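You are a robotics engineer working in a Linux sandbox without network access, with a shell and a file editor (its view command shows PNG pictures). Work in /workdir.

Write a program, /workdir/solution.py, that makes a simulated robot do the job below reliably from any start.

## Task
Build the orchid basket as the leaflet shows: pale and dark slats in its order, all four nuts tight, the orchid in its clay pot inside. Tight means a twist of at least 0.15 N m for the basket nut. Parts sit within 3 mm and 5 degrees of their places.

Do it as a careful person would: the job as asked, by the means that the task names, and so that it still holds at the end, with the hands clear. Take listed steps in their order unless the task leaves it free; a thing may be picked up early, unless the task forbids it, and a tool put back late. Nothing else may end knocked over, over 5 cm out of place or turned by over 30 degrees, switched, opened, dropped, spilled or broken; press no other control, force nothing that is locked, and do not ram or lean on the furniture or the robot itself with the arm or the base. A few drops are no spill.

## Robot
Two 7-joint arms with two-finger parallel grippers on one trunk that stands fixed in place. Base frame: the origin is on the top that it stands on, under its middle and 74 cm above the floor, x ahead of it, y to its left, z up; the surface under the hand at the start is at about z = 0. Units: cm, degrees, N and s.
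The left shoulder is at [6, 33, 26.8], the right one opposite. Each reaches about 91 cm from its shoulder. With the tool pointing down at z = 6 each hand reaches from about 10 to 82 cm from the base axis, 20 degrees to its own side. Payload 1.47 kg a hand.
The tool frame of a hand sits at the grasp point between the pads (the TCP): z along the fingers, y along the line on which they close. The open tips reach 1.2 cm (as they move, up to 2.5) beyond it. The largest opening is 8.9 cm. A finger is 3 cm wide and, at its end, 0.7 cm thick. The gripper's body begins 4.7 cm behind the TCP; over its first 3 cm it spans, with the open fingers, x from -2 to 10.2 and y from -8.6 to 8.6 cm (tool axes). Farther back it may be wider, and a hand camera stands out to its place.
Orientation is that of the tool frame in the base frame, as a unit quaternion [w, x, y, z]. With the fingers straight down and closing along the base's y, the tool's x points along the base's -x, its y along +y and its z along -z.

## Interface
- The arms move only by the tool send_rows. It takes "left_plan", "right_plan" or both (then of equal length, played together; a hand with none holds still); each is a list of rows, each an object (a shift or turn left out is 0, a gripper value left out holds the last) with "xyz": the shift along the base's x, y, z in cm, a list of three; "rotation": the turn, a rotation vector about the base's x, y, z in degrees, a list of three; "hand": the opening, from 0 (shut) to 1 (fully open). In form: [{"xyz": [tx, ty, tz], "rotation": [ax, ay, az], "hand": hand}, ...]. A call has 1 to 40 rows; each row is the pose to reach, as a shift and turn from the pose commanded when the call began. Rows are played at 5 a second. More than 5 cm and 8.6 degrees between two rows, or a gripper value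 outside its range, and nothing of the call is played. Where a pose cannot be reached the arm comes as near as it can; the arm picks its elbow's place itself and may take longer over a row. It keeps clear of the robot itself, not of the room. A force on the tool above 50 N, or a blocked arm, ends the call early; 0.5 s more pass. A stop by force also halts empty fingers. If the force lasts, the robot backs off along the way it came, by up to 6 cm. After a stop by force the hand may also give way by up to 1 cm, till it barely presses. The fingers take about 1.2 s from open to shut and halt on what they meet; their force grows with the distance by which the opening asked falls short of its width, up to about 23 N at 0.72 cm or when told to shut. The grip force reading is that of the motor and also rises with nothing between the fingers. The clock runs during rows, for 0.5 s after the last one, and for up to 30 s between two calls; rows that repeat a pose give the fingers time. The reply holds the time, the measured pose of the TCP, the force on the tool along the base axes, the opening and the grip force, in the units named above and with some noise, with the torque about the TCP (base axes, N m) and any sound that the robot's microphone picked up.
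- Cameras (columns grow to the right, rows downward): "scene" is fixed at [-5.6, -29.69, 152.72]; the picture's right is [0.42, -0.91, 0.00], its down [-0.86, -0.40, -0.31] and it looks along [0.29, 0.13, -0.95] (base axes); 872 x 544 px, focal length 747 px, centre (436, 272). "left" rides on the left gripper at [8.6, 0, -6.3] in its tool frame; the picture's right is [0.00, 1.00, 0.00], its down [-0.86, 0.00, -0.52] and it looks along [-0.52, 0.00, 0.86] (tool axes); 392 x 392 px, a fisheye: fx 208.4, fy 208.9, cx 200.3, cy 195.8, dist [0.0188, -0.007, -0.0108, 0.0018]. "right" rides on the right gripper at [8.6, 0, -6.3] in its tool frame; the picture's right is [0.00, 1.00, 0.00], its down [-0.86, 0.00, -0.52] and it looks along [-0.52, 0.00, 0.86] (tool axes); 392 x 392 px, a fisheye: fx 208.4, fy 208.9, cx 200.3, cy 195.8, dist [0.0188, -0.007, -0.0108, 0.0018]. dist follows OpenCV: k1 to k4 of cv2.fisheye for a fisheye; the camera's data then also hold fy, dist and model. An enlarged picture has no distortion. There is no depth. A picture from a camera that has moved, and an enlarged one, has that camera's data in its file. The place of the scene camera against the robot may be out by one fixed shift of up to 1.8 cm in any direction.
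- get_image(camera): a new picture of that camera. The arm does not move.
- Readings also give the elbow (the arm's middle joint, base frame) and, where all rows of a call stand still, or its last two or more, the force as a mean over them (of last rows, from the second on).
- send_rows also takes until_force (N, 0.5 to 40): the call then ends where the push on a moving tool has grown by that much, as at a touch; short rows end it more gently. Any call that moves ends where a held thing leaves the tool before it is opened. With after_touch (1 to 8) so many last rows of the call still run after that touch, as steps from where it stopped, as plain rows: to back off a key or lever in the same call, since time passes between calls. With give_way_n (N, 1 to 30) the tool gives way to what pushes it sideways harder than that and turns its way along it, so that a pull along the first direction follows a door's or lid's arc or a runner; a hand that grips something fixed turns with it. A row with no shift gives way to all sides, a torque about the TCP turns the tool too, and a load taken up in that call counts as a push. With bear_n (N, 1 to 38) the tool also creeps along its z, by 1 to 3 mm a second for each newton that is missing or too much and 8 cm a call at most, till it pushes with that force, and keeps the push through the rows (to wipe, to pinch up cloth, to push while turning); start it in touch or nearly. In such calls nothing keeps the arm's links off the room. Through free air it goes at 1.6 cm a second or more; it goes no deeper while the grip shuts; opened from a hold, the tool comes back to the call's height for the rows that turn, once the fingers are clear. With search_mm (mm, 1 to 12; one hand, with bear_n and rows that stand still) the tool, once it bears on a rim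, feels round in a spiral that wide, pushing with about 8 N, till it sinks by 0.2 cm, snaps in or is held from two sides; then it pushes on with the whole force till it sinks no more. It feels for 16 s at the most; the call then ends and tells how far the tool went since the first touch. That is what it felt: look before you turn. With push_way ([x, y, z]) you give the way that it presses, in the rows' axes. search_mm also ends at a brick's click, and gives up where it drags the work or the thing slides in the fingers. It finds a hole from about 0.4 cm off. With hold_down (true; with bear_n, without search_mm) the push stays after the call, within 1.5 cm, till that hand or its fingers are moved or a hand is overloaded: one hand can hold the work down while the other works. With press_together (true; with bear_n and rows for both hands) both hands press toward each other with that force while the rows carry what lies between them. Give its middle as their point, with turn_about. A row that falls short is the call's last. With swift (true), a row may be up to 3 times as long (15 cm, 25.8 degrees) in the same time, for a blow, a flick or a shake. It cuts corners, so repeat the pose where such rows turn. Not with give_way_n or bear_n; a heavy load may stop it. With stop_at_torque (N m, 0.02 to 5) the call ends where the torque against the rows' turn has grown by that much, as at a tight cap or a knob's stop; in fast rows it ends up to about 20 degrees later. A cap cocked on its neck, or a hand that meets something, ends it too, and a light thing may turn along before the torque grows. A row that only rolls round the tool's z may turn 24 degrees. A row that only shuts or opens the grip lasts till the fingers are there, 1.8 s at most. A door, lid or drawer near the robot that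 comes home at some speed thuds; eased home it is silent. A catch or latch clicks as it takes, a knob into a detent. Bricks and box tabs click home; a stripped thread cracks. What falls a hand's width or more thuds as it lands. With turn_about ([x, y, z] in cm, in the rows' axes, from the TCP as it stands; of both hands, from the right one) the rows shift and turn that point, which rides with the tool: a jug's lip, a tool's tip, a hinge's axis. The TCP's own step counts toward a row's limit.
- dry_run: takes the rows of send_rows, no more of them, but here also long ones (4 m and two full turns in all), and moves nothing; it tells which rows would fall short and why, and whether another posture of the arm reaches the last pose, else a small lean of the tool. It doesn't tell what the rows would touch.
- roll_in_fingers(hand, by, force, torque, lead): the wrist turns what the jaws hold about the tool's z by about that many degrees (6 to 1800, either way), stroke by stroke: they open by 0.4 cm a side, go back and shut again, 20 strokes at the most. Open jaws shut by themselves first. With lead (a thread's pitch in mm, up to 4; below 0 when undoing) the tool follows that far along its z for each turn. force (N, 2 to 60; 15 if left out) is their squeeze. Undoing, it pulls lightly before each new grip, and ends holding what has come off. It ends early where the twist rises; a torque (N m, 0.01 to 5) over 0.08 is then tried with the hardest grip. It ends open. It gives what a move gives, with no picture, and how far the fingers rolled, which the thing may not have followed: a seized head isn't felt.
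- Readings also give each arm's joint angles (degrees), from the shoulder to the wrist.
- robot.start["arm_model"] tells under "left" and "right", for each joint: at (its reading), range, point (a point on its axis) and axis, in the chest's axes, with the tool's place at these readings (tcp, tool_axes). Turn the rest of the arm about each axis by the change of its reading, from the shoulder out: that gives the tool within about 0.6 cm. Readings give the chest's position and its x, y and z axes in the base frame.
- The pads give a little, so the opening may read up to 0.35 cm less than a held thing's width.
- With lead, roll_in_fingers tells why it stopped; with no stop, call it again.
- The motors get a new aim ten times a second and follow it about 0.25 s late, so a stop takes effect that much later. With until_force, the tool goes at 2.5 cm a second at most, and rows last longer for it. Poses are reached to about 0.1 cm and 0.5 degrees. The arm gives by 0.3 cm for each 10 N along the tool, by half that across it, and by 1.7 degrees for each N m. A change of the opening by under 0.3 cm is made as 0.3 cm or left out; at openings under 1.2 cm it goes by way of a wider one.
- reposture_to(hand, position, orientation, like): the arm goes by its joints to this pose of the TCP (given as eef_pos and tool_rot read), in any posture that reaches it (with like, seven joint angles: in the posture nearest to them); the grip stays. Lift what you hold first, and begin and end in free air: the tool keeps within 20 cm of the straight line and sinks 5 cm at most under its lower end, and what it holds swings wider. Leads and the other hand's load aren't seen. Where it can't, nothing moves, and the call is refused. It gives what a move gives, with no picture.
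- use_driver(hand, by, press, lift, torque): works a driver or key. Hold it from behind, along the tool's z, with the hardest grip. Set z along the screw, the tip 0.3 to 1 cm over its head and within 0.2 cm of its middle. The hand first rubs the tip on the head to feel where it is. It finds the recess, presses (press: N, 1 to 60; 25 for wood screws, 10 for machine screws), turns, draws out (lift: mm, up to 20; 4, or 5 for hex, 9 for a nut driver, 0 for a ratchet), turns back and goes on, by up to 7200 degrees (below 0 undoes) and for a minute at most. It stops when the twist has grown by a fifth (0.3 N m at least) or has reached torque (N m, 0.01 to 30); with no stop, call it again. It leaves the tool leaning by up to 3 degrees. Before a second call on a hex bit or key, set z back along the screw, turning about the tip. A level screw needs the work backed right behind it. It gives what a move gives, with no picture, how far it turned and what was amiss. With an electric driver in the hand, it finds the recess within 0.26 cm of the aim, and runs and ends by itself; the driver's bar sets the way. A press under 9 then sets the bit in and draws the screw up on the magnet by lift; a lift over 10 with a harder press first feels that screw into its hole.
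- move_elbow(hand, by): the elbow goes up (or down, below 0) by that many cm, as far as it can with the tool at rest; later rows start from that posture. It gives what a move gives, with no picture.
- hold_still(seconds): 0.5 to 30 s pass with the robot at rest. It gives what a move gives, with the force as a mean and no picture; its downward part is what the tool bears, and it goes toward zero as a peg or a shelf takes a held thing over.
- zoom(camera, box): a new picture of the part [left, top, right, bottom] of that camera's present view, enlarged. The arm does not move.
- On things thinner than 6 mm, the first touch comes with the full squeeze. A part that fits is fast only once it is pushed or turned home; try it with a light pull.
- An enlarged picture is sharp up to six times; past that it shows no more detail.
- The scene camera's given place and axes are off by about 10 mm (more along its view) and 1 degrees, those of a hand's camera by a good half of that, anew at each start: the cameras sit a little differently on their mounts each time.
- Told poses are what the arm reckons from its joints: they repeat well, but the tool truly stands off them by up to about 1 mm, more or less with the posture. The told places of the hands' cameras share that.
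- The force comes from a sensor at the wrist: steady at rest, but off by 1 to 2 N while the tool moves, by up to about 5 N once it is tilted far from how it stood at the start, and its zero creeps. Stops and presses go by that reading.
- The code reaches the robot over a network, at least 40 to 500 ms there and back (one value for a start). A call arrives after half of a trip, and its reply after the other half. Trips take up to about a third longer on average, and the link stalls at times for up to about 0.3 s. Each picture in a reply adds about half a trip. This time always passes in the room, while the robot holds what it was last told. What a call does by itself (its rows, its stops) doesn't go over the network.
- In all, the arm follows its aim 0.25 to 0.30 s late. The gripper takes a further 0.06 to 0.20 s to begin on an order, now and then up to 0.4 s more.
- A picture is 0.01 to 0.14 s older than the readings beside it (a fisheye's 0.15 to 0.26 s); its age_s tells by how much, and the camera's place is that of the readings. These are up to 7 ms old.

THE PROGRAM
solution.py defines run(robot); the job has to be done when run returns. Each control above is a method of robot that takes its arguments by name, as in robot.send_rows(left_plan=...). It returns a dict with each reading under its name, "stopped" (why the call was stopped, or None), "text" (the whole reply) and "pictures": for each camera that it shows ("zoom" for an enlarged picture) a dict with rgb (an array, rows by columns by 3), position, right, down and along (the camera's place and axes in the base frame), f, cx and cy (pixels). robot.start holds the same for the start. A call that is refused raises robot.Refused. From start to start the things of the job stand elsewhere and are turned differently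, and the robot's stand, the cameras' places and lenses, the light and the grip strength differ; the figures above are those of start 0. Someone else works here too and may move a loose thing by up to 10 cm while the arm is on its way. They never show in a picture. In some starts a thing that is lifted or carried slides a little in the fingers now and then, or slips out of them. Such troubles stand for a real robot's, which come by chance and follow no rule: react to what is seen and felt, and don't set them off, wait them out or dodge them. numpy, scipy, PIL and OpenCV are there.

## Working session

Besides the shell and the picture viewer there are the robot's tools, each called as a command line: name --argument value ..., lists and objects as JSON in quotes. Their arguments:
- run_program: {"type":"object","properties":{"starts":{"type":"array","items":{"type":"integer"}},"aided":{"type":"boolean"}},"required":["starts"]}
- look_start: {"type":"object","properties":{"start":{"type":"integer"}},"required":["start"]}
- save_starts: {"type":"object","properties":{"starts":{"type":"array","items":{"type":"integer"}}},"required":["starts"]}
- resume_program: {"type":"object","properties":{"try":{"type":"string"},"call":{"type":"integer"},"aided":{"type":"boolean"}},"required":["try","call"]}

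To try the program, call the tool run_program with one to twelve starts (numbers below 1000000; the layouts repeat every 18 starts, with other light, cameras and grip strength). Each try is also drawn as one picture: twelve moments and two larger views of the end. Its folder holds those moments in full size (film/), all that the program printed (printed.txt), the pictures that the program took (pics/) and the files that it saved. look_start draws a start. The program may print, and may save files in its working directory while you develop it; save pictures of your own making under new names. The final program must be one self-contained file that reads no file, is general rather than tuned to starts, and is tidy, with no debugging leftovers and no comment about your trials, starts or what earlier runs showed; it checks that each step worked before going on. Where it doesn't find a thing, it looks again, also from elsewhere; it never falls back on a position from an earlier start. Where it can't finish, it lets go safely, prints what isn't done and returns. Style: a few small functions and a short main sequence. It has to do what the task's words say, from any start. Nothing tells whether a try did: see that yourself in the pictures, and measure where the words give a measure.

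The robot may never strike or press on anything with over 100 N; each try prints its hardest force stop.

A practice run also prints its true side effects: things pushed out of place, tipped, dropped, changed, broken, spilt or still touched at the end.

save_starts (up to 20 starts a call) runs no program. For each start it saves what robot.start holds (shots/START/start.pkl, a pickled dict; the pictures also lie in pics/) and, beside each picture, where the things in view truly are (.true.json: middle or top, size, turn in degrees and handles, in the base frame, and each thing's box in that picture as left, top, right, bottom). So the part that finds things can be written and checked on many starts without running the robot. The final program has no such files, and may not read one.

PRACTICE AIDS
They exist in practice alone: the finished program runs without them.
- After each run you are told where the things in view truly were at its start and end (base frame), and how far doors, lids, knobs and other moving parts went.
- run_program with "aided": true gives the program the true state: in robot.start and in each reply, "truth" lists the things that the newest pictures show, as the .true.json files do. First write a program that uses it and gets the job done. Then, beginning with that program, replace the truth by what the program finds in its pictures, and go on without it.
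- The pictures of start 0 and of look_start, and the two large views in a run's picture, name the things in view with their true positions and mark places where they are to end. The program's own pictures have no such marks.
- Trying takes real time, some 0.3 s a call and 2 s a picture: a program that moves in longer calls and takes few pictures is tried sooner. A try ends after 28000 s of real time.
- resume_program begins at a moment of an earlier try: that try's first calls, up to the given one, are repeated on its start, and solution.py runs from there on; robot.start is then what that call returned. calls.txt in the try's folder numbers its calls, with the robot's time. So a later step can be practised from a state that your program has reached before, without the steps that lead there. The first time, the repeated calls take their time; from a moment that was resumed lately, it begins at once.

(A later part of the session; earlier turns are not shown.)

```bash
cd /workdir; for d in runs/026_*; do echo "== $d"; grep -E "RECHECK|SOUND|LOST|drag|make room|STOP|REFUSED|Failed|FAIL" $d/notes.txt | cut -c1-200; done
```

```text
== runs/026_start73
 244 #95    pick pot right [52.06  3.62  7.45] yaw -60.00 tw -98.47 hold 0.42 -12.00 cost 28.88 w 7.55 True LOST
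1304 #578 STOP 578 roll_in_fingers the twist at the wrist rose to the torque asked for [25.46, 32.42, 33.98] [22.19, -24.05, 13.01]
1316 #579 STOP 579 roll_in_fingers the twist at the wrist rose to the torque asked for [25.46, 32.42, 33.98] [22.2, -24.03, 12.99]
1549 #615 STOP 615 roll_in_fingers the twist at the wrist rose to the torque asked for [25.46, 32.42, 33.98] [19.23, -12.3, 13.17]
1562 #616 STOP 616 roll_in_fingers the twist at the wrist rose to the torque asked for [25.46, 32.42, 33.98] [19.26, -12.29, 13.15]
1602 #642 STOP 642 send_rows stopped in row 9 (right hand): it sank and bears again, or is held from two sides; the commanded pose is now the measured one [25.46, 32.42, 33.98] [33.75, -21.31, 13.59]
1787 #649 STOP 649 roll_in_fingers the twist at the wrist rose to the torque asked for [25.46, 32.42, 33.98] [33.69, -21.28, 12.76]
1799 #650 STOP 650 roll_in_fingers the twist at the wrist rose to the torque asked for [25.46, 32.42, 33.98] [33.69, -21.25, 12.72]
2052 #688 STOP 688 roll_in_fingers the twist at the wrist rose to the torque asked for [25.46, 32.42, 33.98] [30.73, -9.74, 12.82]
2064 #689 STOP 689 roll_in_fingers the twist at the wrist rose to the torque asked for [25.46, 32.42, 33.98] [30.77, -9.73, 12.73]
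2095 #703 STOP 703 roll_in_fingers the twist at the wrist rose to the torque asked for [25.46, 32.42, 33.98] [21.19, -23.73, 12.67]
2095 #703 RECHECK [-6. -6.] 20.00 the twist at the wrist rose to the torque asked for
2122 #713 STOP 713 roll_in_fingers the twist at the wrist rose to the torque asked for [25.46, 32.42, 33.98] [18.87, -12.01, 12.71]
2122 #713 RECHECK [-6.  6.] 1.00 the twist at the wrist rose to the torque asked for
2148 #723 STOP 723 roll_in_fingers the twist at the wrist rose to the torque asked for [25.46, 32.42, 33.98] [33.08, -21.54, 12.7]
2148 #723 RECHECK [ 6. -6.] 1.00 the twist at the wrist rose to the torque asked for
== runs/026_start75
1169 #521 STOP 521 roll_in_fingers the twist at the wrist rose to the torque asked for [25.33, 32.34, 34.0] [32.51, -25.3, 12.91]
1182 #522 STOP 522 roll_in_fingers the twist at the wrist rose to the torque asked for [25.33, 32.34, 34.0] [32.52, -25.32, 12.89]
1416 #557 STOP 557 roll_in_fingers the twist at the wrist rose to the torque asked for [25.33, 32.32, 33.99] [33.55, -13.37, 12.97]
1429 #558 STOP 558 roll_in_fingers the twist at the wrist rose to the torque asked for [25.33, 32.32, 33.99] [33.57, -13.37, 12.94]
1667 #593 STOP 593 roll_in_fingers the twist at the wrist rose to the torque asked for [25.33, 32.32, 33.99] [44.35, -26.53, 12.97]
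1680 #594 STOP 594 roll_in_fingers the twist at the wrist rose to the torque asked for [25.33, 32.32, 33.99] [44.37, -26.49, 12.95]
1976 #644 STOP 644 roll_in_fingers the twist at the wrist rose to the torque asked for [25.33, 32.32, 33.99] [46.1, -14.76, 12.65]
1989 #645 STOP 645 roll_in_fingers the twist at the wrist rose to the torque asked for [25.33, 32.32, 33.99] [46.15, -14.75, 12.64]
2017 #659 STOP 659 roll_in_fingers the twist at the wrist rose to the torque asked for [25.33, 32.32, 33.99] [32.26, -24.53, 12.86]
2017 #659 RECHECK [-6.  6.] 9.00 the twist at the wrist rose to the torque asked for
2043 #669 STOP 669 roll_in_fingers the twist at the wrist rose to the torque asked for [25.33, 32.32, 33.99] [34.35, -12.71, 12.95]
2043 #669 RECHECK [6. 6.] 9.00 the twist at the wrist rose to the torque asked for
2070 #680 STOP 680 roll_in_fingers the twist at the wrist rose to the torque asked for [25.33, 32.32, 33.99] [43.95, -26.55, 12.92]
2070 #680 RECHECK [-6. -6.] 1.00 the twist at the wrist rose to the torque asked for
2096 #696    pick orchid left [49.43 11.07 18.  ] yaw -73.00 tw -46.20 hold -0.30 0.00 cost 21.98 w 3.48 True LOST
== runs/026_start76
 302 #126    pick pale left [29.81  0.17  2.7 ] yaw 7.09 tw 61.15 hold 0.00 0.00 cost 20.82 w 2.89 True LOST
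 865 #438 REFUSED left [ 15.   -17.77  25.  ] 28.07 -12.00 it found no way there; nothing moved
1072 #554    make room 14.04 [2.73 3.58 0.  ] 15.00 left 0.79
1334 #605 STOP 605 roll_in_fingers the twist at the wrist rose to the torque asked for [28.0, 35.32, 33.97] [21.06, -20.72, 13.44]
1346 #606 STOP 606 roll_in_fingers the twist at the wrist rose to the torque asked for [28.0, 35.32, 33.97] [21.06, -20.71, 13.4]
1578 #640 STOP 640 roll_in_fingers the twist at the wrist rose to the torque asked for [28.0, 35.32, 33.97] [12.67, -11.82, 13.13]
1591 #641 STOP 641 roll_in_fingers the twist at the wrist rose to the torque asked for [28.0, 35.32, 33.97] [12.67, -11.82, 13.11]
1641 #670 STOP 670 send_rows stopped in row 10 (right hand): it sank and bears again, or is held from two sides; the commanded pose is now the measured one [28.0, 35.32, 33.97] [29.57, -12.57, 13.64]
1826 #677 STOP 677 roll_in_fingers the twist at the wrist rose to the torque asked for [28.0, 35.32, 33.97] [29.57, -12.51, 12.96]
1837 #678 STOP 678 roll_in_fingers the twist at the wrist rose to the torque asked for [28.0, 35.32, 33.97] [29.59, -12.51, 12.95]
1884 #705 STOP 705 send_rows stopped in row 10 (right hand): it sank and bears again, or is held from two sides; the commanded pose is now the measured one [28.0, 35.33, 33.97] [21.55, -3.61, 13.64]
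2065 #712 STOP 712 roll_in_fingers the twist at the wrist rose to the torque asked for [28.0, 35.32, 33.97] [21.33, -3.59, 13.28]
2080 #713 STOP 713 roll_in_fingers the twist at the wrist rose to the torque asked for [28.0, 35.32, 33.97] [21.26, -3.59, 13.25]
2111 #727 STOP 727 roll_in_fingers the twist at the wrist rose to the torque asked for [28.0, 35.32, 33.97] [20.86, -20.5, 12.92]
2111 #727 RECHECK [-6.  6.] 1.00 the twist at the wrist rose to the torque asked for
2137 #737 STOP 737 roll_in_fingers the twist at the wrist rose to the torque asked for [28.0, 35.32, 33.97] [12.62, -11.83, 12.91]
2137 #737 RECHECK [6. 6.] 1.00 the twist at the wrist rose to the torque asked for
2167 #747 STOP 747 roll_in_fingers the twist at the wrist rose to the torque asked for [28.0, 35.32, 33.97] [29.58, -12.43, 12.93]
2167 #747 RECHECK [-6. -6.] 30.00 the twist at the wrist rose to the torque asked for
== runs/026_start77
 369 #163 STOP 163 send_rows stopped in row 4 (right hand): the held thing left the tool; the commanded pose is now the measured one [27.77, 35.15, 33.98] [21.49, 5.15, 9.79]
 371 #164    pick pale right [21.47  5.09  2.7 ] yaw 9.09 tw -58.79 hold 0.00 0.00 cost 20.50 w 0.00 True LOST
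 444 #200    pick pale left [40.2  26.34  2.7 ] yaw 4.81 tw 15.85 hold 0.00 0.00 cost 22.78 w 2.88 True LOST
 728 #353 STOP 353 send_rows stopped in row 4 (left hand): the held thing left the tool; the commanded pose is now the measured one [32.96, 26.36, 9.29] [25.94, -62.72, 33.98]
 729 #354    pick pale left [32.97 26.32  2.7 ] yaw 4.44 tw 18.37 hold 0.00 0.00 cost 21.69 w 0.00 True LOST
1251 #550 STOP 550 roll_in_fingers the twist at the wrist rose to the torque asked for [28.02, 35.54, 34.04] [29.69, -19.16, 13.17]
1264 #551 STOP 551 roll_in_fingers the twist at the wrist rose to the torque asked for [28.02, 35.54, 34.04] [29.7, -19.17, 13.15]
1489 #585 STOP 585 roll_in_fingers the twist at the wrist rose to the torque asked for [28.02, 35.54, 34.04] [29.63, -7.22, 13.14]
1505 #586 STOP 586 roll_in_fingers the twist at the wrist rose to the torque asked for [28.02, 35.54, 34.04] [29.53, -7.24, 13.08]
1742 #619 STOP 619 roll_in_fingers the twist at the wrist rose to the torque asked for [28.02, 35.54, 34.04] [41.63, -19.27, 12.83]
1755 #620 STOP 620 roll_in_fingers the twist at the wrist rose to the torque asked for [28.02, 35.54, 34.04] [41.63, -19.24, 12.79]
1783 #636 SOUND heard: thud
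1783 #636 STOP 636 send_rows stopped in row 8 (right hand): the held thing left the tool; the commanded pose is now the measured one [28.02, 35.53, 34.04] [25.78, -38.13, 25.02]
1783 #636    pick nut right [ 25.93 -38.07   3.  ] yaw 0.00 tw 14.28 hold 0.00 0.00 cost 25.54 w 0.00 True LOST
1814 #652 SOUND heard: thud
1814 #652 STOP 652 reposture_to stopped (right hand): the held thing left the tool; the commanded pose is now the measured one [28.02, 35.55, 34.05] [29.77, -32.79, 25.51]
2219 #760 STOP 760 roll_in_fingers the twist at the wrist rose to the torque asked for [28.03, 35.57, 33.99] [41.52, -7.2, 12.7]
2231 #761 STOP 761 roll_in_fingers the twist at the wrist rose to the torque asked for [28.03, 35.57, 33.99] [41.55, -7.2, 12.69]
== runs/026_start79
1327 #557 STOP 557 roll_in_fingers the twist at the wrist rose to the torque asked for [23.82, 28.56, 13.39] [24.38, -31.47, 33.94]
1613 #597 STOP 597 roll_in_fingers the twist at the wrist rose to the torque asked for [25.05, 63.69, 33.96] [26.08, 16.72, 13.1]
1696 #630 STOP 630 send_rows stopped in row 10 (left hand): it sank and bears again, or is held from two sides; the commanded pose is now the measured one [35.43, 30.91, 13.62] [24.37, -31.5, 34.01]
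1880 #637 STOP 637 roll_in_fingers the twist at the wrist rose to the torque asked for [35.49, 31.25, 12.68] [24.37, -31.5, 34.01]
1892 #638 STOP 638 roll_in_fingers the twist at the wrist rose to the torque asked for [35.51, 31.23, 12.67] [24.37, -31.5, 34.01]
2128 #675 STOP 675 roll_in_fingers the twist at the wrist rose to the torque asked for [25.12, 63.63, 34.0] [38.16, 19.4, 13.0]
2176 #692 STOP 692 roll_in_fingers the twist at the wrist rose to the torque asked for [23.75, 28.54, 12.72] [24.34, -31.47, 34.01]
2176 #692 RECHECK [6. 6.] 21.00 the twist at the wrist rose to the torque asked for
2210 #705 STOP 705 roll_in_fingers the twist at the wrist rose to the torque asked for [25.07, 63.72, 33.97] [26.54, 16.67, 12.74]
2210 #705 RECHECK [-6.  6.] 16.00 the twist at the wrist rose to the torque asked for
2244 #718 STOP 718 roll_in_fingers the twist at the wrist rose to the torque asked for [35.52, 31.17, 13.0] [24.35, -31.33, 33.96]
2244 #718 RECHECK [ 6. -6.] 1.00 the twist at the wrist rose to the torque asked for
== runs/026_start80
 231 #87    pick pot right [43.79  6.7   7.45] yaw -90.00 tw -136.40 hold 0.42 -12.00 cost 30.22 w 7.58 True LOST
 474 #216 STOP 216 send_rows stopped in row 4 (right hand): the held thing left the tool; the commanded pose is now the measured one [27.93, 35.48, 33.98] [26.09, -51.97, 9.76]
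 476 #217    pick pale right [ 26.08 -52.01   2.7 ] yaw -0.94 tw 42.50 hold 1.50 0.00 cost 26.32 w 0.00 True LOST
 656 #308 STOP 308 send_rows stopped in row 4 (right hand): the held thing left the tool; the commanded pose is now the measured one [27.93, 35.47, 33.98] [32.45, -27.48, 9.77]
 658 #309    pick dark right [ 32.43 -27.47   2.7 ] yaw -24.52 tw -36.31 hold 0.00 0.00 cost 21.60 w 0.00 True LOST
1193 #585    make room 16.63 [1.74 2.88 0.  ] -15.00 right 1.28
1260 #624 STOP 624 send_rows stopped in row 10 (right hand): it sank and bears again, or is held from two sides; the commanded pose is now the measured one [27.98, 35.43, 34.03] [12.8, -13.71, 13.38]
1444 #631 STOP 631 roll_in_fingers the twist at the wrist rose to the torque asked for [27.98, 35.42, 34.03] [12.07, -13.66, 12.83]
1457 #632 STOP 632 roll_in_fingers the twist at the wrist rose to the torque asked for [27.98, 35.42, 34.03] [12.07, -13.64, 12.78]
1486 #649 STOP 649 send_rows stopped in row 1 (right hand): the held thing left the tool; the commanded pose is now the measured one [27.98, 35.43, 34.03] [44.29, -4.69, 4.76]
1488 #650    pick nut right [44.39 -4.68  3.  ] yaw 30.00 tw -6.41 hold 0.00 0.00 cost 21.20 w 0.00 True LOST
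1725 #681 STOP 681 roll_in_fingers the twist at the wrist rose to the torque asked for [27.98, 35.42, 34.03] [23.27, -17.36, 13.08]
1738 #682 STOP 682 roll_in_fingers the twist at the wrist rose to the torque asked for [27.98, 35.42, 34.03] [23.25, -17.32, 13.05]
1977 #720 STOP 720 roll_in_fingers the twist at the wrist rose to the torque asked for [27.98, 35.42, 34.03] [15.83, -2.22, 12.69]
1990 #721 STOP 721 roll_in_fingers the twist at the wrist rose to the torque asked for [27.98, 35.42, 34.03] [15.88, -2.25, 12.69]
2274 #773 STOP 773 roll_in_fingers the twist at the wrist rose to the torque asked for [27.98, 35.42, 34.03] [27.4, -5.75, 12.65]
2287 #774 STOP 774 roll_in_fingers the twist at the wrist rose to the torque asked for [27.98, 35.42, 34.03] [27.43, -5.75, 12.65]
== runs/026_start81
 329 #140    pick pale right [ 34.94 -51.58   2.7 ] yaw 19.96 tw 52.66 hold 0.00 0.00 cost 21.12 w 2.88 True LOST
 915 #449 STOP 449 send_rows stopped in row 4 (right hand): the held thing left the tool; the commanded pose is now the measured one [28.12, 35.64, 33.98] [24.92, -44.69, 9.73]
 917 #450    pick dark right [ 24.93 -44.73   2.7 ] yaw -6.09 tw 25.68 hold 1.50 0.00 cost 23.55 w 0.00 True LOST
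1303 #558 STOP 558 roll_in_fingers the twist at the wrist rose to the torque asked for [28.15, 35.6, 33.99] [30.11, -18.36, 13.3]
1315 #559 STOP 559 roll_in_fingers the twist at the wrist rose to the torque asked for [28.15, 35.6, 33.99] [30.13, -18.35, 13.28]
1363 #587 STOP 587 send_rows stopped in row 10 (right hand): it sank and bears again, or is held from two sides; the commanded pose is now the measured one [28.15, 35.59, 33.99] [29.61, -6.38, 13.62]
1547 #594 STOP 594 roll_in_fingers the twist at the wrist rose to the torque asked for [28.15, 35.6, 33.99] [29.59, -6.35, 12.77]
1560 #595 STOP 595 roll_in_fingers the twist at the wrist rose to the torque asked for [28.15, 35.6, 33.99] [29.62, -6.37, 12.75]
1802 #632 STOP 632 roll_in_fingers the twist at the wrist rose to the torque asked for [28.15, 35.6, 33.99] [41.95, -17.94, 12.76]
1818 #633 STOP 633 roll_in_fingers the twist at the wrist rose to the torque asked for [28.15, 35.6, 33.99] [41.86, -18.02, 12.72]
1867 #660 STOP 660 send_rows stopped in row 10 (right hand): it sank and bears again, or is held from two sides; the commanded pose is now the measured one [28.15, 35.6, 33.99] [41.53, -6.08, 13.66]
2057 #667 STOP 667 roll_in_fingers the twist at the wrist rose to the torque asked for [28.15, 35.6, 33.99] [41.41, -6.09, 13.2]
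2070 #668 STOP 668 roll_in_fingers the twist at the wrist rose to the torque asked for [28.15, 35.6, 33.99] [41.32, -6.1, 13.19]
== runs/026_start82
1222 #534 STOP 534 roll_in_fingers the twist at the wrist rose to the torque asked for [28.25, 35.8, 33.97] [27.5, -23.35, 13.25]
1234 #535 STOP 535 roll_in_fingers the twist at the wrist rose to the torque asked for [28.25, 35.8, 33.96] [27.54, -23.35, 13.25]
1283 #565 STOP 565 send_rows stopped in row 10 (right hand): it sank and bears again, or is held from two sides; the commanded pose is now the measured one [28.25, 35.8, 33.96] [29.52, -11.45, 13.68]
1464 #572 STOP 572 roll_in_fingers the twist at the wrist rose to the torque asked for [28.25, 35.8, 33.97] [29.45, -11.47, 13.01]
1477 #573 STOP 573 roll_in_fingers the twist at the wrist rose to the torque asked for [28.25, 35.8, 33.97] [29.46, -11.47, 12.99]
1528 #601 STOP 601 send_rows stopped in row 10 (right hand): it sank and bears again, or is held from two sides; the commanded pose is now the measured one [28.25, 35.79, 33.96] [39.07, -25.34, 13.6]
1710 #608 STOP 608 roll_in_fingers the twist at the wrist rose to the torque asked for [28.25, 35.8, 33.97] [39.21, -25.56, 12.73]
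1723 #609 STOP 609 roll_in_fingers the twist at the wrist rose to the torque asked for [28.25, 35.8, 33.97] [39.23, -25.58, 12.72]
1774 #640 STOP 640 send_rows stopped in row 10 (right hand): it sank and bears again, or is held from two sides; the commanded pose is now the measured one [28.26, 35.79, 33.97] [41.39, -13.78, 13.7]
1963 #647 STOP 647 roll_in_fingers the twist at the wrist rose to the torque asked for [28.25, 35.8, 33.97] [41.41, -13.69, 12.99]
1976 #648 STOP 648 roll_in_fingers the twist at the wrist rose to the torque asked for [28.25, 35.8, 33.96] [41.4, -13.67, 13.01]
== runs/026_start83
1211 #531 STOP 531 roll_in_fingers the twist at the wrist rose to the torque asked for [25.46, 32.49, 33.96] [27.25, -23.01, 13.3]
1224 #532 STOP 532 roll_in_fingers the twist at the wrist rose to the torque asked for [25.46, 32.49, 33.96] [27.26, -23.01, 13.28]
1458 #567 STOP 567 roll_in_fingers the twist at the wrist rose to the torque asked for [25.46, 32.49, 33.96] [30.81, -11.57, 13.03]
1471 #568 STOP 568 roll_in_fingers the twist at the wrist rose to the torque asked for [25.46, 32.49, 33.96] [30.81, -11.58, 13.01]
1705 #606 STOP 606 roll_in_fingers the twist at the wrist rose to the torque asked for [25.46, 32.49, 33.96] [38.77, -26.68, 13.06]
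1717 #607 STOP 607 roll_in_fingers the twist at the wrist rose to the torque asked for [25.46, 32.49, 33.96] [38.77, -26.68, 13.05]
1952 #641 STOP 641 roll_in_fingers the twist at the wrist rose to the torque asked for [25.46, 32.49, 33.96] [42.36, -15.23, 12.97]
1964 #642 STOP 642 roll_in_fingers the twist at the wrist rose to the torque asked for [25.46, 32.49, 33.96] [42.38, -15.19, 13.0]
1992 #655 STOP 655 roll_in_fingers the twist at the wrist rose to the torque asked for [25.46, 32.49, 33.96] [27.46, -23.04, 12.76]
1992 #655 RECHECK [-6.  6.] 0.00 the twist at the wrist rose to the torque asked for
2022 #665 STOP 665 roll_in_fingers the twist at the wrist rose to the torque asked for [25.46, 32.49, 33.96] [31.27, -11.4, 12.76]
2022 #665 RECHECK [6. 6.] 80.00 the twist at the wrist rose to the torque asked for
2051 #676 STOP 676 roll_in_fingers the twist at the wrist rose to the torque asked for [25.46, 32.49, 33.96] [39.0, -26.87, 12.93]
2051 #676 RECHECK [-6. -6.] 10.00 the twist at the wrist rose to the torque asked for
== runs/026_start84
 430 #170 SOUND heard: thud
 430 #170 STOP 170 reposture_to stopped (left hand): the held thing left the tool; the commanded pose is now the measured one [38.49, 39.13, 25.12] [31.38, -50.29, 33.97]
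1390 #551 STOP 551 roll_in_fingers the twist at the wrist rose to the torque asked for [31.18, 43.48, 34.02] [21.77, -16.64, 13.3]
1402 #552 STOP 552 roll_in_fingers the twist at the wrist rose to the torque asked for [31.18, 43.48, 34.02] [21.77, -16.63, 13.29]
1653 #588 STOP 588 roll_in_fingers the twist at the wrist rose to the torque asked for [31.18, 43.49, 34.01] [33.71, -17.11, 13.22]
1665 #589 STOP 589 roll_in_fingers the twist at the wrist rose to the torque asked for [31.18, 43.49, 34.01] [33.67, -17.11, 13.2]
1725 #619 STOP 619 send_rows stopped in row 9 (left hand): it sank and bears again, or is held from two sides; the commanded pose is now the measured one [22.26, -4.83, 13.68] [31.39, -50.24, 34.02]
1917 #626 STOP 626 roll_in_fingers the twist at the wrist rose to the torque asked for [22.21, -4.47, 12.79] [31.39, -50.24, 34.02]
1929 #627 STOP 627 roll_in_fingers the twist at the wrist rose to the torque asked for [22.24, -4.42, 12.68] [31.39, -50.24, 34.02]
2176 #663 STOP 663 roll_in_fingers the twist at the wrist rose to the torque asked for [31.16, 43.51, 33.98] [34.28, -4.99, 12.95]
2189 #664 STOP 664 roll_in_fingers the twist at the wrist rose to the torque asked for [31.16, 43.51, 33.98] [34.28, -4.96, 12.94]
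2221 #677 STOP 677 roll_in_fingers the twist at the wrist rose to the torque asked for [31.18, 43.51, 33.98] [21.63, -16.44, 12.7]
2221 #677 RECHECK [-6.  6.] 17.00 the twist at the wrist rose to the torque asked for
2247 #687 RECHECK [-6. -6.] 120.00 None
2284 #701 STOP 701 roll_in_fingers the twist at the wrist rose to the torque asked for [22.22, -4.54, 13.04] [31.4, -50.24, 34.0]
2284 #701 RECHECK [6. 6.] 1.00 the twist at the wrist rose to the torque asked for
== runs/026_start86
 952 #503 STOP 503 send_rows stopped in row 9 (right hand): it sank and bears again, or is held from two sides; the commanded pose is now the measured one [28.11, 35.53, 33.97] [30.11, -18.99, 13.67]
1136 #510 STOP 510 roll_in_fingers the twist at the wrist rose to the torque asked for [28.11, 35.53, 33.97] [29.86, -18.88, 12.96]
1149 #511 STOP 511 roll_in_fingers the twist at the wrist rose to the torque asked for [28.11, 35.53, 33.98] [29.86, -18.87, 12.93]
1190 #537 STOP 537 send_rows stopped in row 10 (right hand): it sank and bears again, or is held from two sides; the commanded pose is now the measured one [28.11, 35.53, 33.98] [29.94, -6.98, 13.66]
1371 #544 STOP 544 roll_in_fingers the twist at the wrist rose to the torque asked for [28.11, 35.53, 33.97] [29.92, -6.81, 13.24]
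1383 #545 STOP 545 roll_in_fingers the twist at the wrist rose to the torque asked for [28.11, 35.53, 33.98] [29.93, -6.82, 13.21]
1410 #561 STOP 561 send_rows stopped in row 2 (right hand): the held thing left the tool; the commanded pose is now the measured one [28.11, 35.53, 33.98] [44.92, -25.53, 6.64]
1412 #562    pick nut right [ 44.92 -25.53   3.  ] yaw -30.00 tw -40.86 hold 0.00 0.00 cost 21.92 w 0.00 True LOST
1644 #592 STOP 592 roll_in_fingers the twist at the wrist rose to the torque asked for [28.11, 35.53, 33.98] [41.85, -18.96, 12.96]
1656 #593 STOP 593 roll_in_fingers the twist at the wrist rose to the torque asked for [28.11, 35.53, 33.97] [41.85, -18.91, 12.93]
1699 #618 STOP 618 send_rows stopped in row 10 (right hand): it sank and bears again, or is held from two sides; the commanded pose is now the measured one [28.11, 35.53, 33.98] [41.66, -6.82, 13.63]
1888 #625 STOP 625 roll_in_fingers the twist at the wrist rose to the torque asked for [28.11, 35.53, 33.98] [41.71, -6.74, 12.93]
1900 #626 STOP 626 roll_in_fingers the twist at the wrist rose to the torque asked for [28.11, 35.53, 33.98] [41.69, -6.73, 12.89]
1927 #645 STOP 645 send_rows stopped in row 3 (left hand): the held thing left the tool; the commanded pose is now the measured one [48.46, 20.33, 22.9] [25.81, -62.85, 34.0]
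1929 #646    pick orchid left [48.46 20.27 18.  ] yaw -88.00 tw -71.31 hold -0.30 0.00 cost 21.56 w 0.99 True LOST
== runs/026_start88
 507 #235 STOP 235 reposture_to stopped (right hand): the held thing left the tool; the commanded pose is now the measured one [27.86, 35.37, 34.0] [35.09, -26.45, 25.03]
1088 #541 STOP 541 send_rows stopped in row 10 (right hand): it sank and bears again, or is held from two sides; the commanded pose is now the measured one [27.92, 35.21, 33.96] [27.5, -17.71, 13.64]
1275 #548 STOP 548 roll_in_fingers the twist at the wrist rose to the torque asked for [27.92, 35.21, 33.96] [27.3, -17.75, 12.99]
1288 #549 STOP 549 roll_in_fingers the twist at the wrist rose to the torque asked for [27.92, 35.21, 33.96] [27.31, -17.74, 12.98]
1522 #586 STOP 586 roll_in_fingers the twist at the wrist rose to the torque asked for [27.92, 35.21, 33.96] [27.11, -5.89, 12.93]
1534 #587 STOP 587 roll_in_fingers the twist at the wrist rose to the torque asked for [27.92, 35.21, 33.96] [27.16, -5.88, 12.91]
1767 #620 STOP 620 roll_in_fingers the twist at the wrist rose to the torque asked for [27.92, 35.21, 33.96] [39.33, -17.73, 12.9]
1779 #621 STOP 621 roll_in_fingers the twist at the wrist rose to the torque asked for [27.92, 35.21, 33.96] [39.31, -17.72, 12.86]
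2017 #655 STOP 655 roll_in_fingers the twist at the wrist rose to the torque asked for [27.92, 35.21, 33.96] [39.16, -5.7, 13.08]
2029 #656 STOP 656 roll_in_fingers the twist at the wrist rose to the torque asked for [27.92, 35.21, 33.96] [39.17, -5.68, 13.07]
2060 #675 STOP 675 send_rows stopped in row 3 (left hand): the held thing left the tool; the commanded pose is now the measured one [49.82, 15.01, 21.95] [25.06, -63.68, 33.99]
2062 #676    pick orchid left [49.94 15.   18.  ] yaw 98.00 tw 120.30 hold -0.30 0.00 cost 22.55 w 0.87 True LOST
2084 #688 STOP 688 send_rows stopped in row 3 (left hand): the held thing left the tool; the commanded pose is now the measured one [50.0, 14.86, 21.58] [25.06, -63.68, 33.99]
2086 #689    pick orchid left [49.99 14.88 18.  ] yaw -80.00 tw -57.60 hold -0.30 0.00 cost 23.58 w 0.93 True LOST
```

```bash
cd /workdir; cat src/a_head.py src/b_view.py src/c_find.py
```

```text
"""Builds the orchid basket: pot, seven layers of slats, four nuts, orchid.

Only the hand cameras are used. Lengths are in cm, angles in degrees, all in the base frame.
"""
from dataclasses import dataclass, replace
from itertools import islice, product

import cv2
import numpy as np
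from scipy.optimize import least_squares
from scipy.spatial import cKDTree
from scipy.spatial.transform import Rotation

# The kit, and the leaflet's layers from the floor up.
LAYERS = ("pale", "pale", "dark", "dark", "pale", "pale", "dark")
SLAT_LENGTH, SLAT_WIDTH, SLAT_HEIGHT, SLAT_HOLE = 15.6, 2.0, 1.2, 0.39
FLOOR_HALF, FLOOR_TOP = 8.0, 1.7
ROD_OFFSET, ROD_TOP, ROD_RADIUS, ROD_FACE = 6.0, 11.4, 0.3, 0.22
CORNERS = [(a, b) for a in (-ROD_OFFSET, ROD_OFFSET) for b in (-ROD_OFFSET, ROD_OFFSET)]
STACK_TOP = FLOOR_TOP + len(LAYERS) * SLAT_HEIGHT
POT_RADIUS, POT_HEIGHT, POT_BOTTOM = 2.9, 7.5, 0.5
NUT_RADIUS, NUT_HEIGHT, NUT_HOLE, NUT_COLLAR = 1.22, 1.6, 0.32, 0.6
NUT_PITCH_MM, NUT_TWIST = 1.0, 0.22  # in N m, with a margin over the 0.15 asked for
NUT_RUN = 1800.0  # a nut that binds before it has turned this far is not down on the slats
NUT_ROOM = 18.5  # the wrist can turn a nut only this far from its shoulder
STAND_RADIUS, STAND_TOP = 3.6, 0.5
CANE_TOP, ORCHID_TOP = 18.6, 20.0  # over the orchid's foot
FLOWERS = np.array([[3.0, 0.2, 17.7], [5.45, 0.2, 18.9], [7.65, 0.2, 18.8]])

FULL_OPENING = 8.9
TRAVEL = 25.0  # the empty hand clears everything on the table at this height
HOVER = 7.5  # a part is measured from this far above the grip on it
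LOWEST = 8.7  # beside the seated pot the hand goes no lower than this
STEEP = 42.0  # a hand that leans more than this comes in from above, not along its fingers
UP = np.array([0.0, 0.0, 1.0])


@dataclass
class Grasp:
    """How a kind of part is taken from above."""
    width: float
    opening: float
    height: float  # of the TCP over the part's foot
    travel: float  # of the TCP while the part is carried
    turns: int  # the part looks the same in this many turned positions
    offsets: tuple = (0.0,)
    leans: tuple = (0.0, 12.0, -12.0, 22.0, -22.0, 35.0, -35.0)
    lift: float = 1.0  # how far it goes straight up before the hand draws back along its fingers
    squeeze: float = 0.0  # the opening that is asked for to hold it


SLAT_GRASP = Grasp(SLAT_WIDTH, 2.9, 2.7, TRAVEL, 2, (0.0, 1.5, -1.5, 2.8, -2.8, 5.5, -5.5), lift=7.0)
GRASPS = {
    "pale": SLAT_GRASP,
    "dark": SLAT_GRASP,
    "nut": Grasp(2.44, 3.8, 3.0, TRAVEL, 12),
    "pot": Grasp(5.7, 7.6, 7.2, 29.5, 12),
    "orchid": Grasp(1.12, 3.5, 17.5, 32.0, 1, (-0.3,), (0.0, 12.0, -12.0), lift=7.0, squeeze=1.0),
    "pot on its side": Grasp(5.6, 7.8, 3.4, 29.5, 1, (2.7,), (-5.0, -20.0, -35.0, 40.0)),
    "nut on its side": Grasp(2.44, 3.8, 2.65, TRAVEL, 1, (0.5,), (-15.0,)),
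    "nut on its head": Grasp(2.44, 3.8, 2.65, TRAVEL, 12, (0.3,), (-8.0,)),
    "drag": Grasp(0.0, 0.0, 4.4, TRAVEL, 12, leans=(0.0, 22.0, -22.0)),
}
FLAT = ("pale", "dark", "nut")  # parts that can be dragged by their tops

# A toppled part: what it becomes, when the hand tips it by how much, and sets it down with the TCP how high.
RIGHTING = {
    "pot on its side": ("pot", 85.0, 6.2),
    "nut on its side": ("nut", 79.0, 2.6),
    "nut on its head": ("nut on its side", 72.0, 2.6),
}


class Failed(Exception):
    """A step can't be finished."""


# ---------------------------------------------------------------- geometry

def wrap(angle, period=360.0):
    return (angle + period / 2) % period - period / 2


def heading(yaw):
    turn = np.radians(yaw)
    return np.stack([np.cos(turn), np.sin(turn), 0 * turn], -1)


def bearing(vector):
    return np.degrees(np.arctan2(vector[1], vector[0]))


def gap(a, b):
    """Distance on the table between two places."""
    return np.linalg.norm(np.asarray(a)[..., :2] - np.asarray(b)[..., :2], axis=-1)


def at_height(place, z):
    return np.array([place[0], place[1], z], float)


def ramp(value, low, high):
    return np.clip((value - low) / (high - low), 0, 1)


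def grid(middle, half_x, half_y, step, z, yaw=0.0):
    """Level grid of points round a place; its rows follow the heading."""
    along = np.arange(-round(half_x / step), round(half_x / step) + 1)[:, None, None] * step
    across = np.arange(-round(half_y / step), round(half_y / step) + 1)[None, :, None] * step
    return at_height(middle, z) + along * heading(yaw) + across * heading(yaw + 90)


def circle(middle, radius, z):
    return at_height(middle, z) + radius * heading(np.arange(0.0, 360, 20))


def pointing_down(yaw, lean=0.0):
    """Tool axes with the camera toward yaw; a lean swings the fingertips toward the camera's side."""
    return Rotation.from_euler("ZXY", [yaw, 180, lean], degrees=True)


@dataclass
class Pose:
    """Of a hand: in the base frame or, as a hold, in the frame of the part that it holds."""
    place: np.ndarray
    yaw: float
    lean: float = 0.0

    @property
    def way(self):
        return heading(self.yaw) * np.sin(np.radians(self.lean)) - UP * np.cos(np.radians(self.lean))

    @property
    def turn(self):
        return pointing_down(self.yaw, self.lean)

    def at(self, z):
        return replace(self, place=at_height(self.place, z))

    def moved(self, shift):
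        return replace(self, place=self.place + shift)

    def drawn_to(self, z):
        """Moved to height z along the way that it comes in by."""
        way = self.way if abs(self.lean) < STEEP else UP
        return replace(self, place=self.place + way * (z - self.place[2]) / way[2])


@dataclass(eq=False)
class Thing:
    """A part, or a place for one; place is the middle of its foot. The top of a part on its side points toward yaw."""
    kind: str
    place: np.ndarray
    yaw: float = 0.0
    score: float = 1.0

    @property
    def part(self):
        return self.kind.split()[0]

    def point(self, along, across, z):
        return at_height(self.place, z) + along * heading(self.yaw) + across * heading(self.yaw + 90)

    def local(self, points):
        shift = np.asarray(points)[..., :2] - self.place[:2]
        return shift @ heading(self.yaw)[:2], shift @ heading(self.yaw + 90)[:2]

    def is_same(self, other):
        """Whether two sightings are of one part."""
        along, across = self.local(other.place)
        if self.part in LAYERS:
            return other.part == self.part and abs(along) < 6 and abs(across) < 1.3
        return other.part == self.part and (self.part != "nut" or np.hypot(along, across) < 1.8)

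    def box(self, half, top):
        return np.array([self.point(a, b, z) for a in (-half, half) for b in (-half, half) for z in (0, top)])

    def locate(self, part):
        """A part whose place is given in this thing's frame."""
        return replace(part, place=self.point(*part.place), yaw=self.yaw + part.yaw)

    def turned(self, turns=None):
        """The same part in so many turned positions, or in each of those that look alike."""
        turns = turns or GRASPS[self.kind].turns
        return [replace(self, yaw=self.yaw + 360 * k / turns) for k in range(turns)]

    def hand(self, hold):
        """The pose of a hand that has this hold on the part."""
        return Pose(self.point(*hold.place[:2], self.place[2] + hold.place[2]), self.yaw + hold.yaw, hold.lean)


def round_body(thing):
    """The convex pieces of a pot or a nut, standing or on its side, as points on their rims."""
    pieces, middle, lying = {
        "pot": ([[(2.15, 0.0), (POT_RADIUS, POT_HEIGHT)]], POT_HEIGHT / 2, 85.0),
        "nut": ([[(0.66, 0.0), (0.66, NUT_COLLAR)], [(NUT_RADIUS, NUT_COLLAR), (NUT_RADIUS, NUT_HEIGHT)]], 1.1, 90.0),
    }[thing.part]
    rims = np.array([np.concatenate([circle((0, 0), radius, z - middle) for radius, z in piece]) for piece in pieces])
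    rims = rims @ Rotation.from_euler("ZY", [thing.yaw, lying * thing.kind.endswith("side")], degrees=True).as_matrix().T
    return rims + thing.place - rims[..., 2].min() * UP


def carried(hand, hold, points):
    """Where points of a held part are; they are given in the part's own frame."""
    return hand.place + (points - hold.place) @ (hand.turn * hold.turn.inv()).as_matrix().T

# ---------------------------------------------------------------- cameras

class View:
    """A picture with its camera; mount corrects the camera's told place and axes."""

    def __init__(self, picture, mount):
        told = Rotation.from_matrix(np.array([picture[k] for k in ("right", "down", "along")]).T)
        self.picture = picture
        self.rgb = picture["rgb"].astype(np.float32)
        self.axes = (told * Rotation.from_rotvec(mount[3:], degrees=True)).as_matrix()
        self.eye = picture["position"] + told.apply(mount[:3])
        self.focal = np.array([picture["f"], picture.get("fy", picture["f"])])
        self.centre = np.array([picture["cx"], picture["cy"]])
        self.dist = picture.get("dist")

    def pixel(self, points):
        local = (np.asarray(points) - self.eye) @ self.axes
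        side, depth = local[..., :2], local[..., 2:]
        if self.dist is None:
            return side / np.maximum(depth, 1e-3) * self.focal + self.centre
        radius = np.linalg.norm(side, axis=-1, keepdims=True) + 1e-9
        angle = np.minimum(np.arctan2(radius, depth), 1.4)
        bent = angle * np.polyval([*self.dist[::-1], 1.0], angle ** 2)
        return side / radius * bent * self.focal + self.centre

    def sample(self, points, image=None):
        """The picture, or a map made from it, at a 2-D array of points in the room."""
        where = np.clip(self.pixel(points), -9, 9999).astype(np.float32)
        return cv2.remap(self.rgb if image is None else image, where[..., 0], where[..., 1], cv2.INTER_LINEAR)

    def shadow(self, points, z):
        """Where points appear when they are taken to lie at height z."""
        rays = np.asarray(points) - self.eye
        return self.eye + rays * (z - self.eye[2]) / np.minimum(rays[..., 2:], -1.0)


def colour_classes(rgb):
    """Soft maps of the materials, from colours relative to the green table's."""
    log = np.log(cv2.GaussianBlur(rgb, (0, 0), 0.7) + 8)
    red, blue, light = log[..., 0] - log[..., 1], log[..., 2] - log[..., 1], log[..., 1]
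    green = (red < -0.07) & (blue < -0.03) & (blue > -0.35) & (light > 3.8)
    if green.sum() < 500:
        raise Failed("the table is not in view")
    red, blue, light = (channel - np.median(channel[green]) for channel in (red, blue, light))
    warm = ramp(red, 0.12, 0.24)
    return {
        "table": ramp(red, 0.16, 0.08) * ramp(abs(blue), 0.25, 0.12) * ramp(light, -1.1, -0.7),
        "wood": ramp(red, 0.22, 0.32),
        "pale": warm * ramp(blue, -0.02, -0.1) * ramp(light, -0.15, 0.05) * ramp(red, 0.52, 0.42),
        "dark": warm * ramp(blue, -0.14, -0.06) * ramp(light, 0.1, -0.05),
        "clay": ramp(red, 0.56, 0.68) * ramp(blue, 0.1, 0.0),
        "brass": ramp(red, 0.06, 0.14) * np.maximum(ramp(blue, -0.25, -0.45), ramp(light, 0.35, 0.5)),
        "steel": ramp(red, 0.3, 0.24) * ramp(blue, 0.04, 0.12) * ramp(light, -0.4, -0.1),
        "black": ramp(light, -0.35, -0.6) * ramp(red, 0.33, 0.23) * ramp(blue, 0.02, 0.1),
        "flower": ramp(red, 0.28, 0.42) * ramp(blue, 0.18, 0.3),
        "cane": ramp(blue, -0.2, -0.35) * ramp(red, 0.3, 0.2) * ramp(light, -0.1, 0.6),
        "paper": ramp(red, 0.1, 0.16) * ramp(red, 0.34, 0.26) * ramp(blue, -0.12, -0.04) * ramp(light, -0.1, 0.05),
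    }


# ---------------------------------------------------------------- finding things

def fit_silhouette(view, shade, guesses):
    """The guess at a pot or a nut that, moved a little, best covers a map of its colour; its score is the overlap."""
    size = np.ptp(round_body(guesses[0])[..., 2])
    step, best = size / 40, replace(guesses[0], score=0.0)
    points = grid(best.place, 80 * step, 80 * step, step, size / 2)
    seen = view.sample(points, shade.astype(np.float32))
    for guess in guesses:
        shape = np.zeros((111, 111), np.float32)
        rims = view.shadow(round_body(guess), size / 2)
        middle = rims.mean((0, 1))
        for piece in rims:
            cv2.fillConvexPoly(shape, cv2.convexHull(np.round((piece - middle)[:, 1::-1] / step + 55).astype(np.int32)), 1)
        common = cv2.matchTemplate(seen, shape, cv2.TM_CCORR)
        nearby = cv2.matchTemplate(seen, cv2.dilate(shape, np.ones((15, 15))), cv2.TM_CCORR)
        overlap = common / (shape.sum() + nearby - common)
        if overlap.max() > best.score:
            cell = np.unravel_index(overlap.argmax(), overlap.shape)
            best = replace(guess, place=guess.place + at_height(points[55:, 55:][cell] - middle, 0), score=overlap.max())
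    return best


def turn_to_flowers(view, orchid):
    """The orchid, turned the way its flowers point; its score is how well they show."""
    turned = [replace(orchid, yaw=yaw) for yaw in np.arange(0.0, 360, 1)]
    spikes = np.array([[turn.point(*flower) for flower in FLOWERS] for turn in turned]) + orchid.place[2] * UP
    blur = 0.5 * view.focal[0] / np.linalg.norm(spikes[0, 0] - view.eye)
    match = view.sample(spikes, cv2.GaussianBlur(colour_classes(view.rgb)["flower"], (0, 0), blur)).mean(1)
    return replace(turned[match.argmax()], score=match.max())


class Plan:
    """Material maps of one hand picture, seen from straight above."""

    STEP = 0.25

    def __init__(self, view, reach=32.0):
        self.view = view
        self.reach = reach
        self.middle = view.eye + 8 * heading(bearing(view.axes[:, 2]))
        rows, columns = np.indices(view.rgb.shape[:2])
        seen = np.hypot(columns - view.centre[0], rows - view.centre[1]) < 1.0 * view.focal[0]
        seen &= rows < view.centre[1] + 0.14 * view.focal[1]
        self.classes = {name: (image * seen).astype(np.float32) for name, image in colour_classes(view.rgb).items()}
        self.classes["seen"] = seen.astype(np.float32)
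        self.hidden = []

    def points(self, z):
        return grid(self.middle, self.reach, self.reach, self.STEP, z)

    def map(self, name, z):
        image = self.view.sample(self.points(z), self.classes[name])
        for corners in self.hidden:
            cells = (self.view.shadow(corners, z)[:, 1::-1] - self.middle[1::-1] + self.reach) / self.STEP
            cv2.fillConvexPoly(image, cv2.convexHull(np.round(cells).astype(np.int32)), 0)
        return image

    def mean(self, image, along, across, yaw=0.0):
        """Mean of a map over a turned rectangle, given by its two ranges, round each cell."""
        offsets = grid((0, 0), 10, 10, self.STEP, 0)
        u, v = Thing("", np.zeros(2), yaw).local(offsets)
        weight = np.ones(u.shape)
        for value, (low, high) in ((u, along), (v, across)):
            weight *= ramp(np.minimum(value - low, high - value), -self.STEP / 2, self.STEP / 2)
        return cv2.filter2D(image, -1, (weight / weight.sum()).astype(np.float32), borderType=cv2.BORDER_CONSTANT)

    def ring(self, image, inner, outer):
        radius = gap(grid((0, 0), outer, outer, self.STEP, 0), (0, 0))
        weight = ((radius >= inner) & (radius <= outer)).astype(np.float32)
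        return cv2.filter2D(image, -1, weight / weight.sum(), borderType=cv2.BORDER_CONSTANT)

    def peaks(self, kind, score, least, apart, yaws=None):
        points, found = self.points(0), []
        score = np.where(points[..., 0] > 5, score, 0)
        while score.max() > least:
            cell = np.unravel_index(score.argmax(), score.shape)
            found.append(Thing(kind, points[cell], 0.0 if yaws is None else yaws[cell], score[cell]))
            along, across = found[-1].local(points)
            score[(abs(along) < apart[0]) & (abs(across) < apart[1])] = 0
        return found

    def best_turn(self, kind, score_at, yaws, least, apart):
        scores = np.array([score_at(yaw) for yaw in yaws])
        return self.peaks(kind, scores.max(0), least, apart, yaws[scores.argmax(0)])

    def slats(self, kind, least=0.62):
        own, table = self.map(kind, 0.9), self.map("table", 0.9)

        def score_at(yaw):
            halves = [self.mean(own, along, (-0.7, 0.7), yaw) for along in ((-7.5, 0), (0, 7.5))]
            flanks = [self.mean(table, (-7.5, 7.5), across, yaw) for across in ((-2.3, -1.5), (1.5, 2.3))]
            ends = [self.mean(own, along, (-0.7, 0.7), yaw) for along in ((-9.5, -8), (8, 9.5))]
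            return np.minimum(*halves) * (0.4 + 0.3 * sum(flanks)) * (1 - 0.3 * sum(ends))

        return self.best_turn(kind, score_at, np.arange(0.0, 180, 4), least, (9, 1.8))

    def nuts(self):
        score = self.ring(self.map("brass", 1.4), 0.4, 1.0) * self.ring(self.map("table", 1.4), 1.9, 2.6)
        return self.peaks("nut", score, 0.5, (2, 2))

    def pots(self, foot=0.0):
        rim, belly = self.map("clay", foot + POT_HEIGHT), self.map("clay", foot + 3)
        score = self.ring(rim, 0, 2.7) * self.ring(1 - rim, 3.1, 4.0).clip(0) ** 0.5 * self.ring(belly, 0, 2.0)
        return self.peaks("pot", score, 0.5, (6, 6))[:1]

    def floors(self):
        wood, table = self.map("wood", FLOOR_TOP), self.map("table", FLOOR_TOP)

        def score_at(yaw):
            sides = [self.mean(table, (8.2, 9.8), (-6, 6), yaw + turn) for turn in (0, 90, 180, 270)]
            return self.mean(wood, (-7, 7), (-7, 7), yaw) ** 3 * sum(sides) / 4

        return self.best_turn("basket", score_at, np.arange(0.0, 90, 5), 0.45, (16, 16))[:1]

    def orchids(self):
        stand = self.ring(self.map("black", STAND_TOP), 2.4, 3.4) * self.ring(self.map("table", STAND_TOP), 3.9, 4.9)
        stands = self.peaks("orchid", stand, 0.12, (7, 7))
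        orchids = [turn_to_flowers(self.view, replace(stand, place=stand.place + STAND_TOP * UP)) for stand in stands]
        return [orchid for orchid in orchids if orchid.score > 0.1][:1]

    def leaflet_edge(self):
        score = self.mean(self.map("paper", 0), (0.3, 1.3), (-3, 3)) * self.mean(self.map("table", 0), (-1.3, -0.3), (-3, 3))
        return [thing.place for thing in self.peaks("leaflet", score, 0.7, (5, 1)) if thing.place[0] > 30]

    def table_span(self):
        """The values of y at which the table's top is seen."""
        return self.points(0)[0, (self.map("table", 0) > 0.9).sum(0) * self.STEP > 15, 1]

    def covers(self, thing):
        """Whether a thing would have shown well in this picture."""
        corners = thing.box(4.0, 0)[None]
        return gap(thing.place, self.middle) < 0.5 * self.view.eye[2] and self.view.sample(corners, self.classes["seen"]).all()
```

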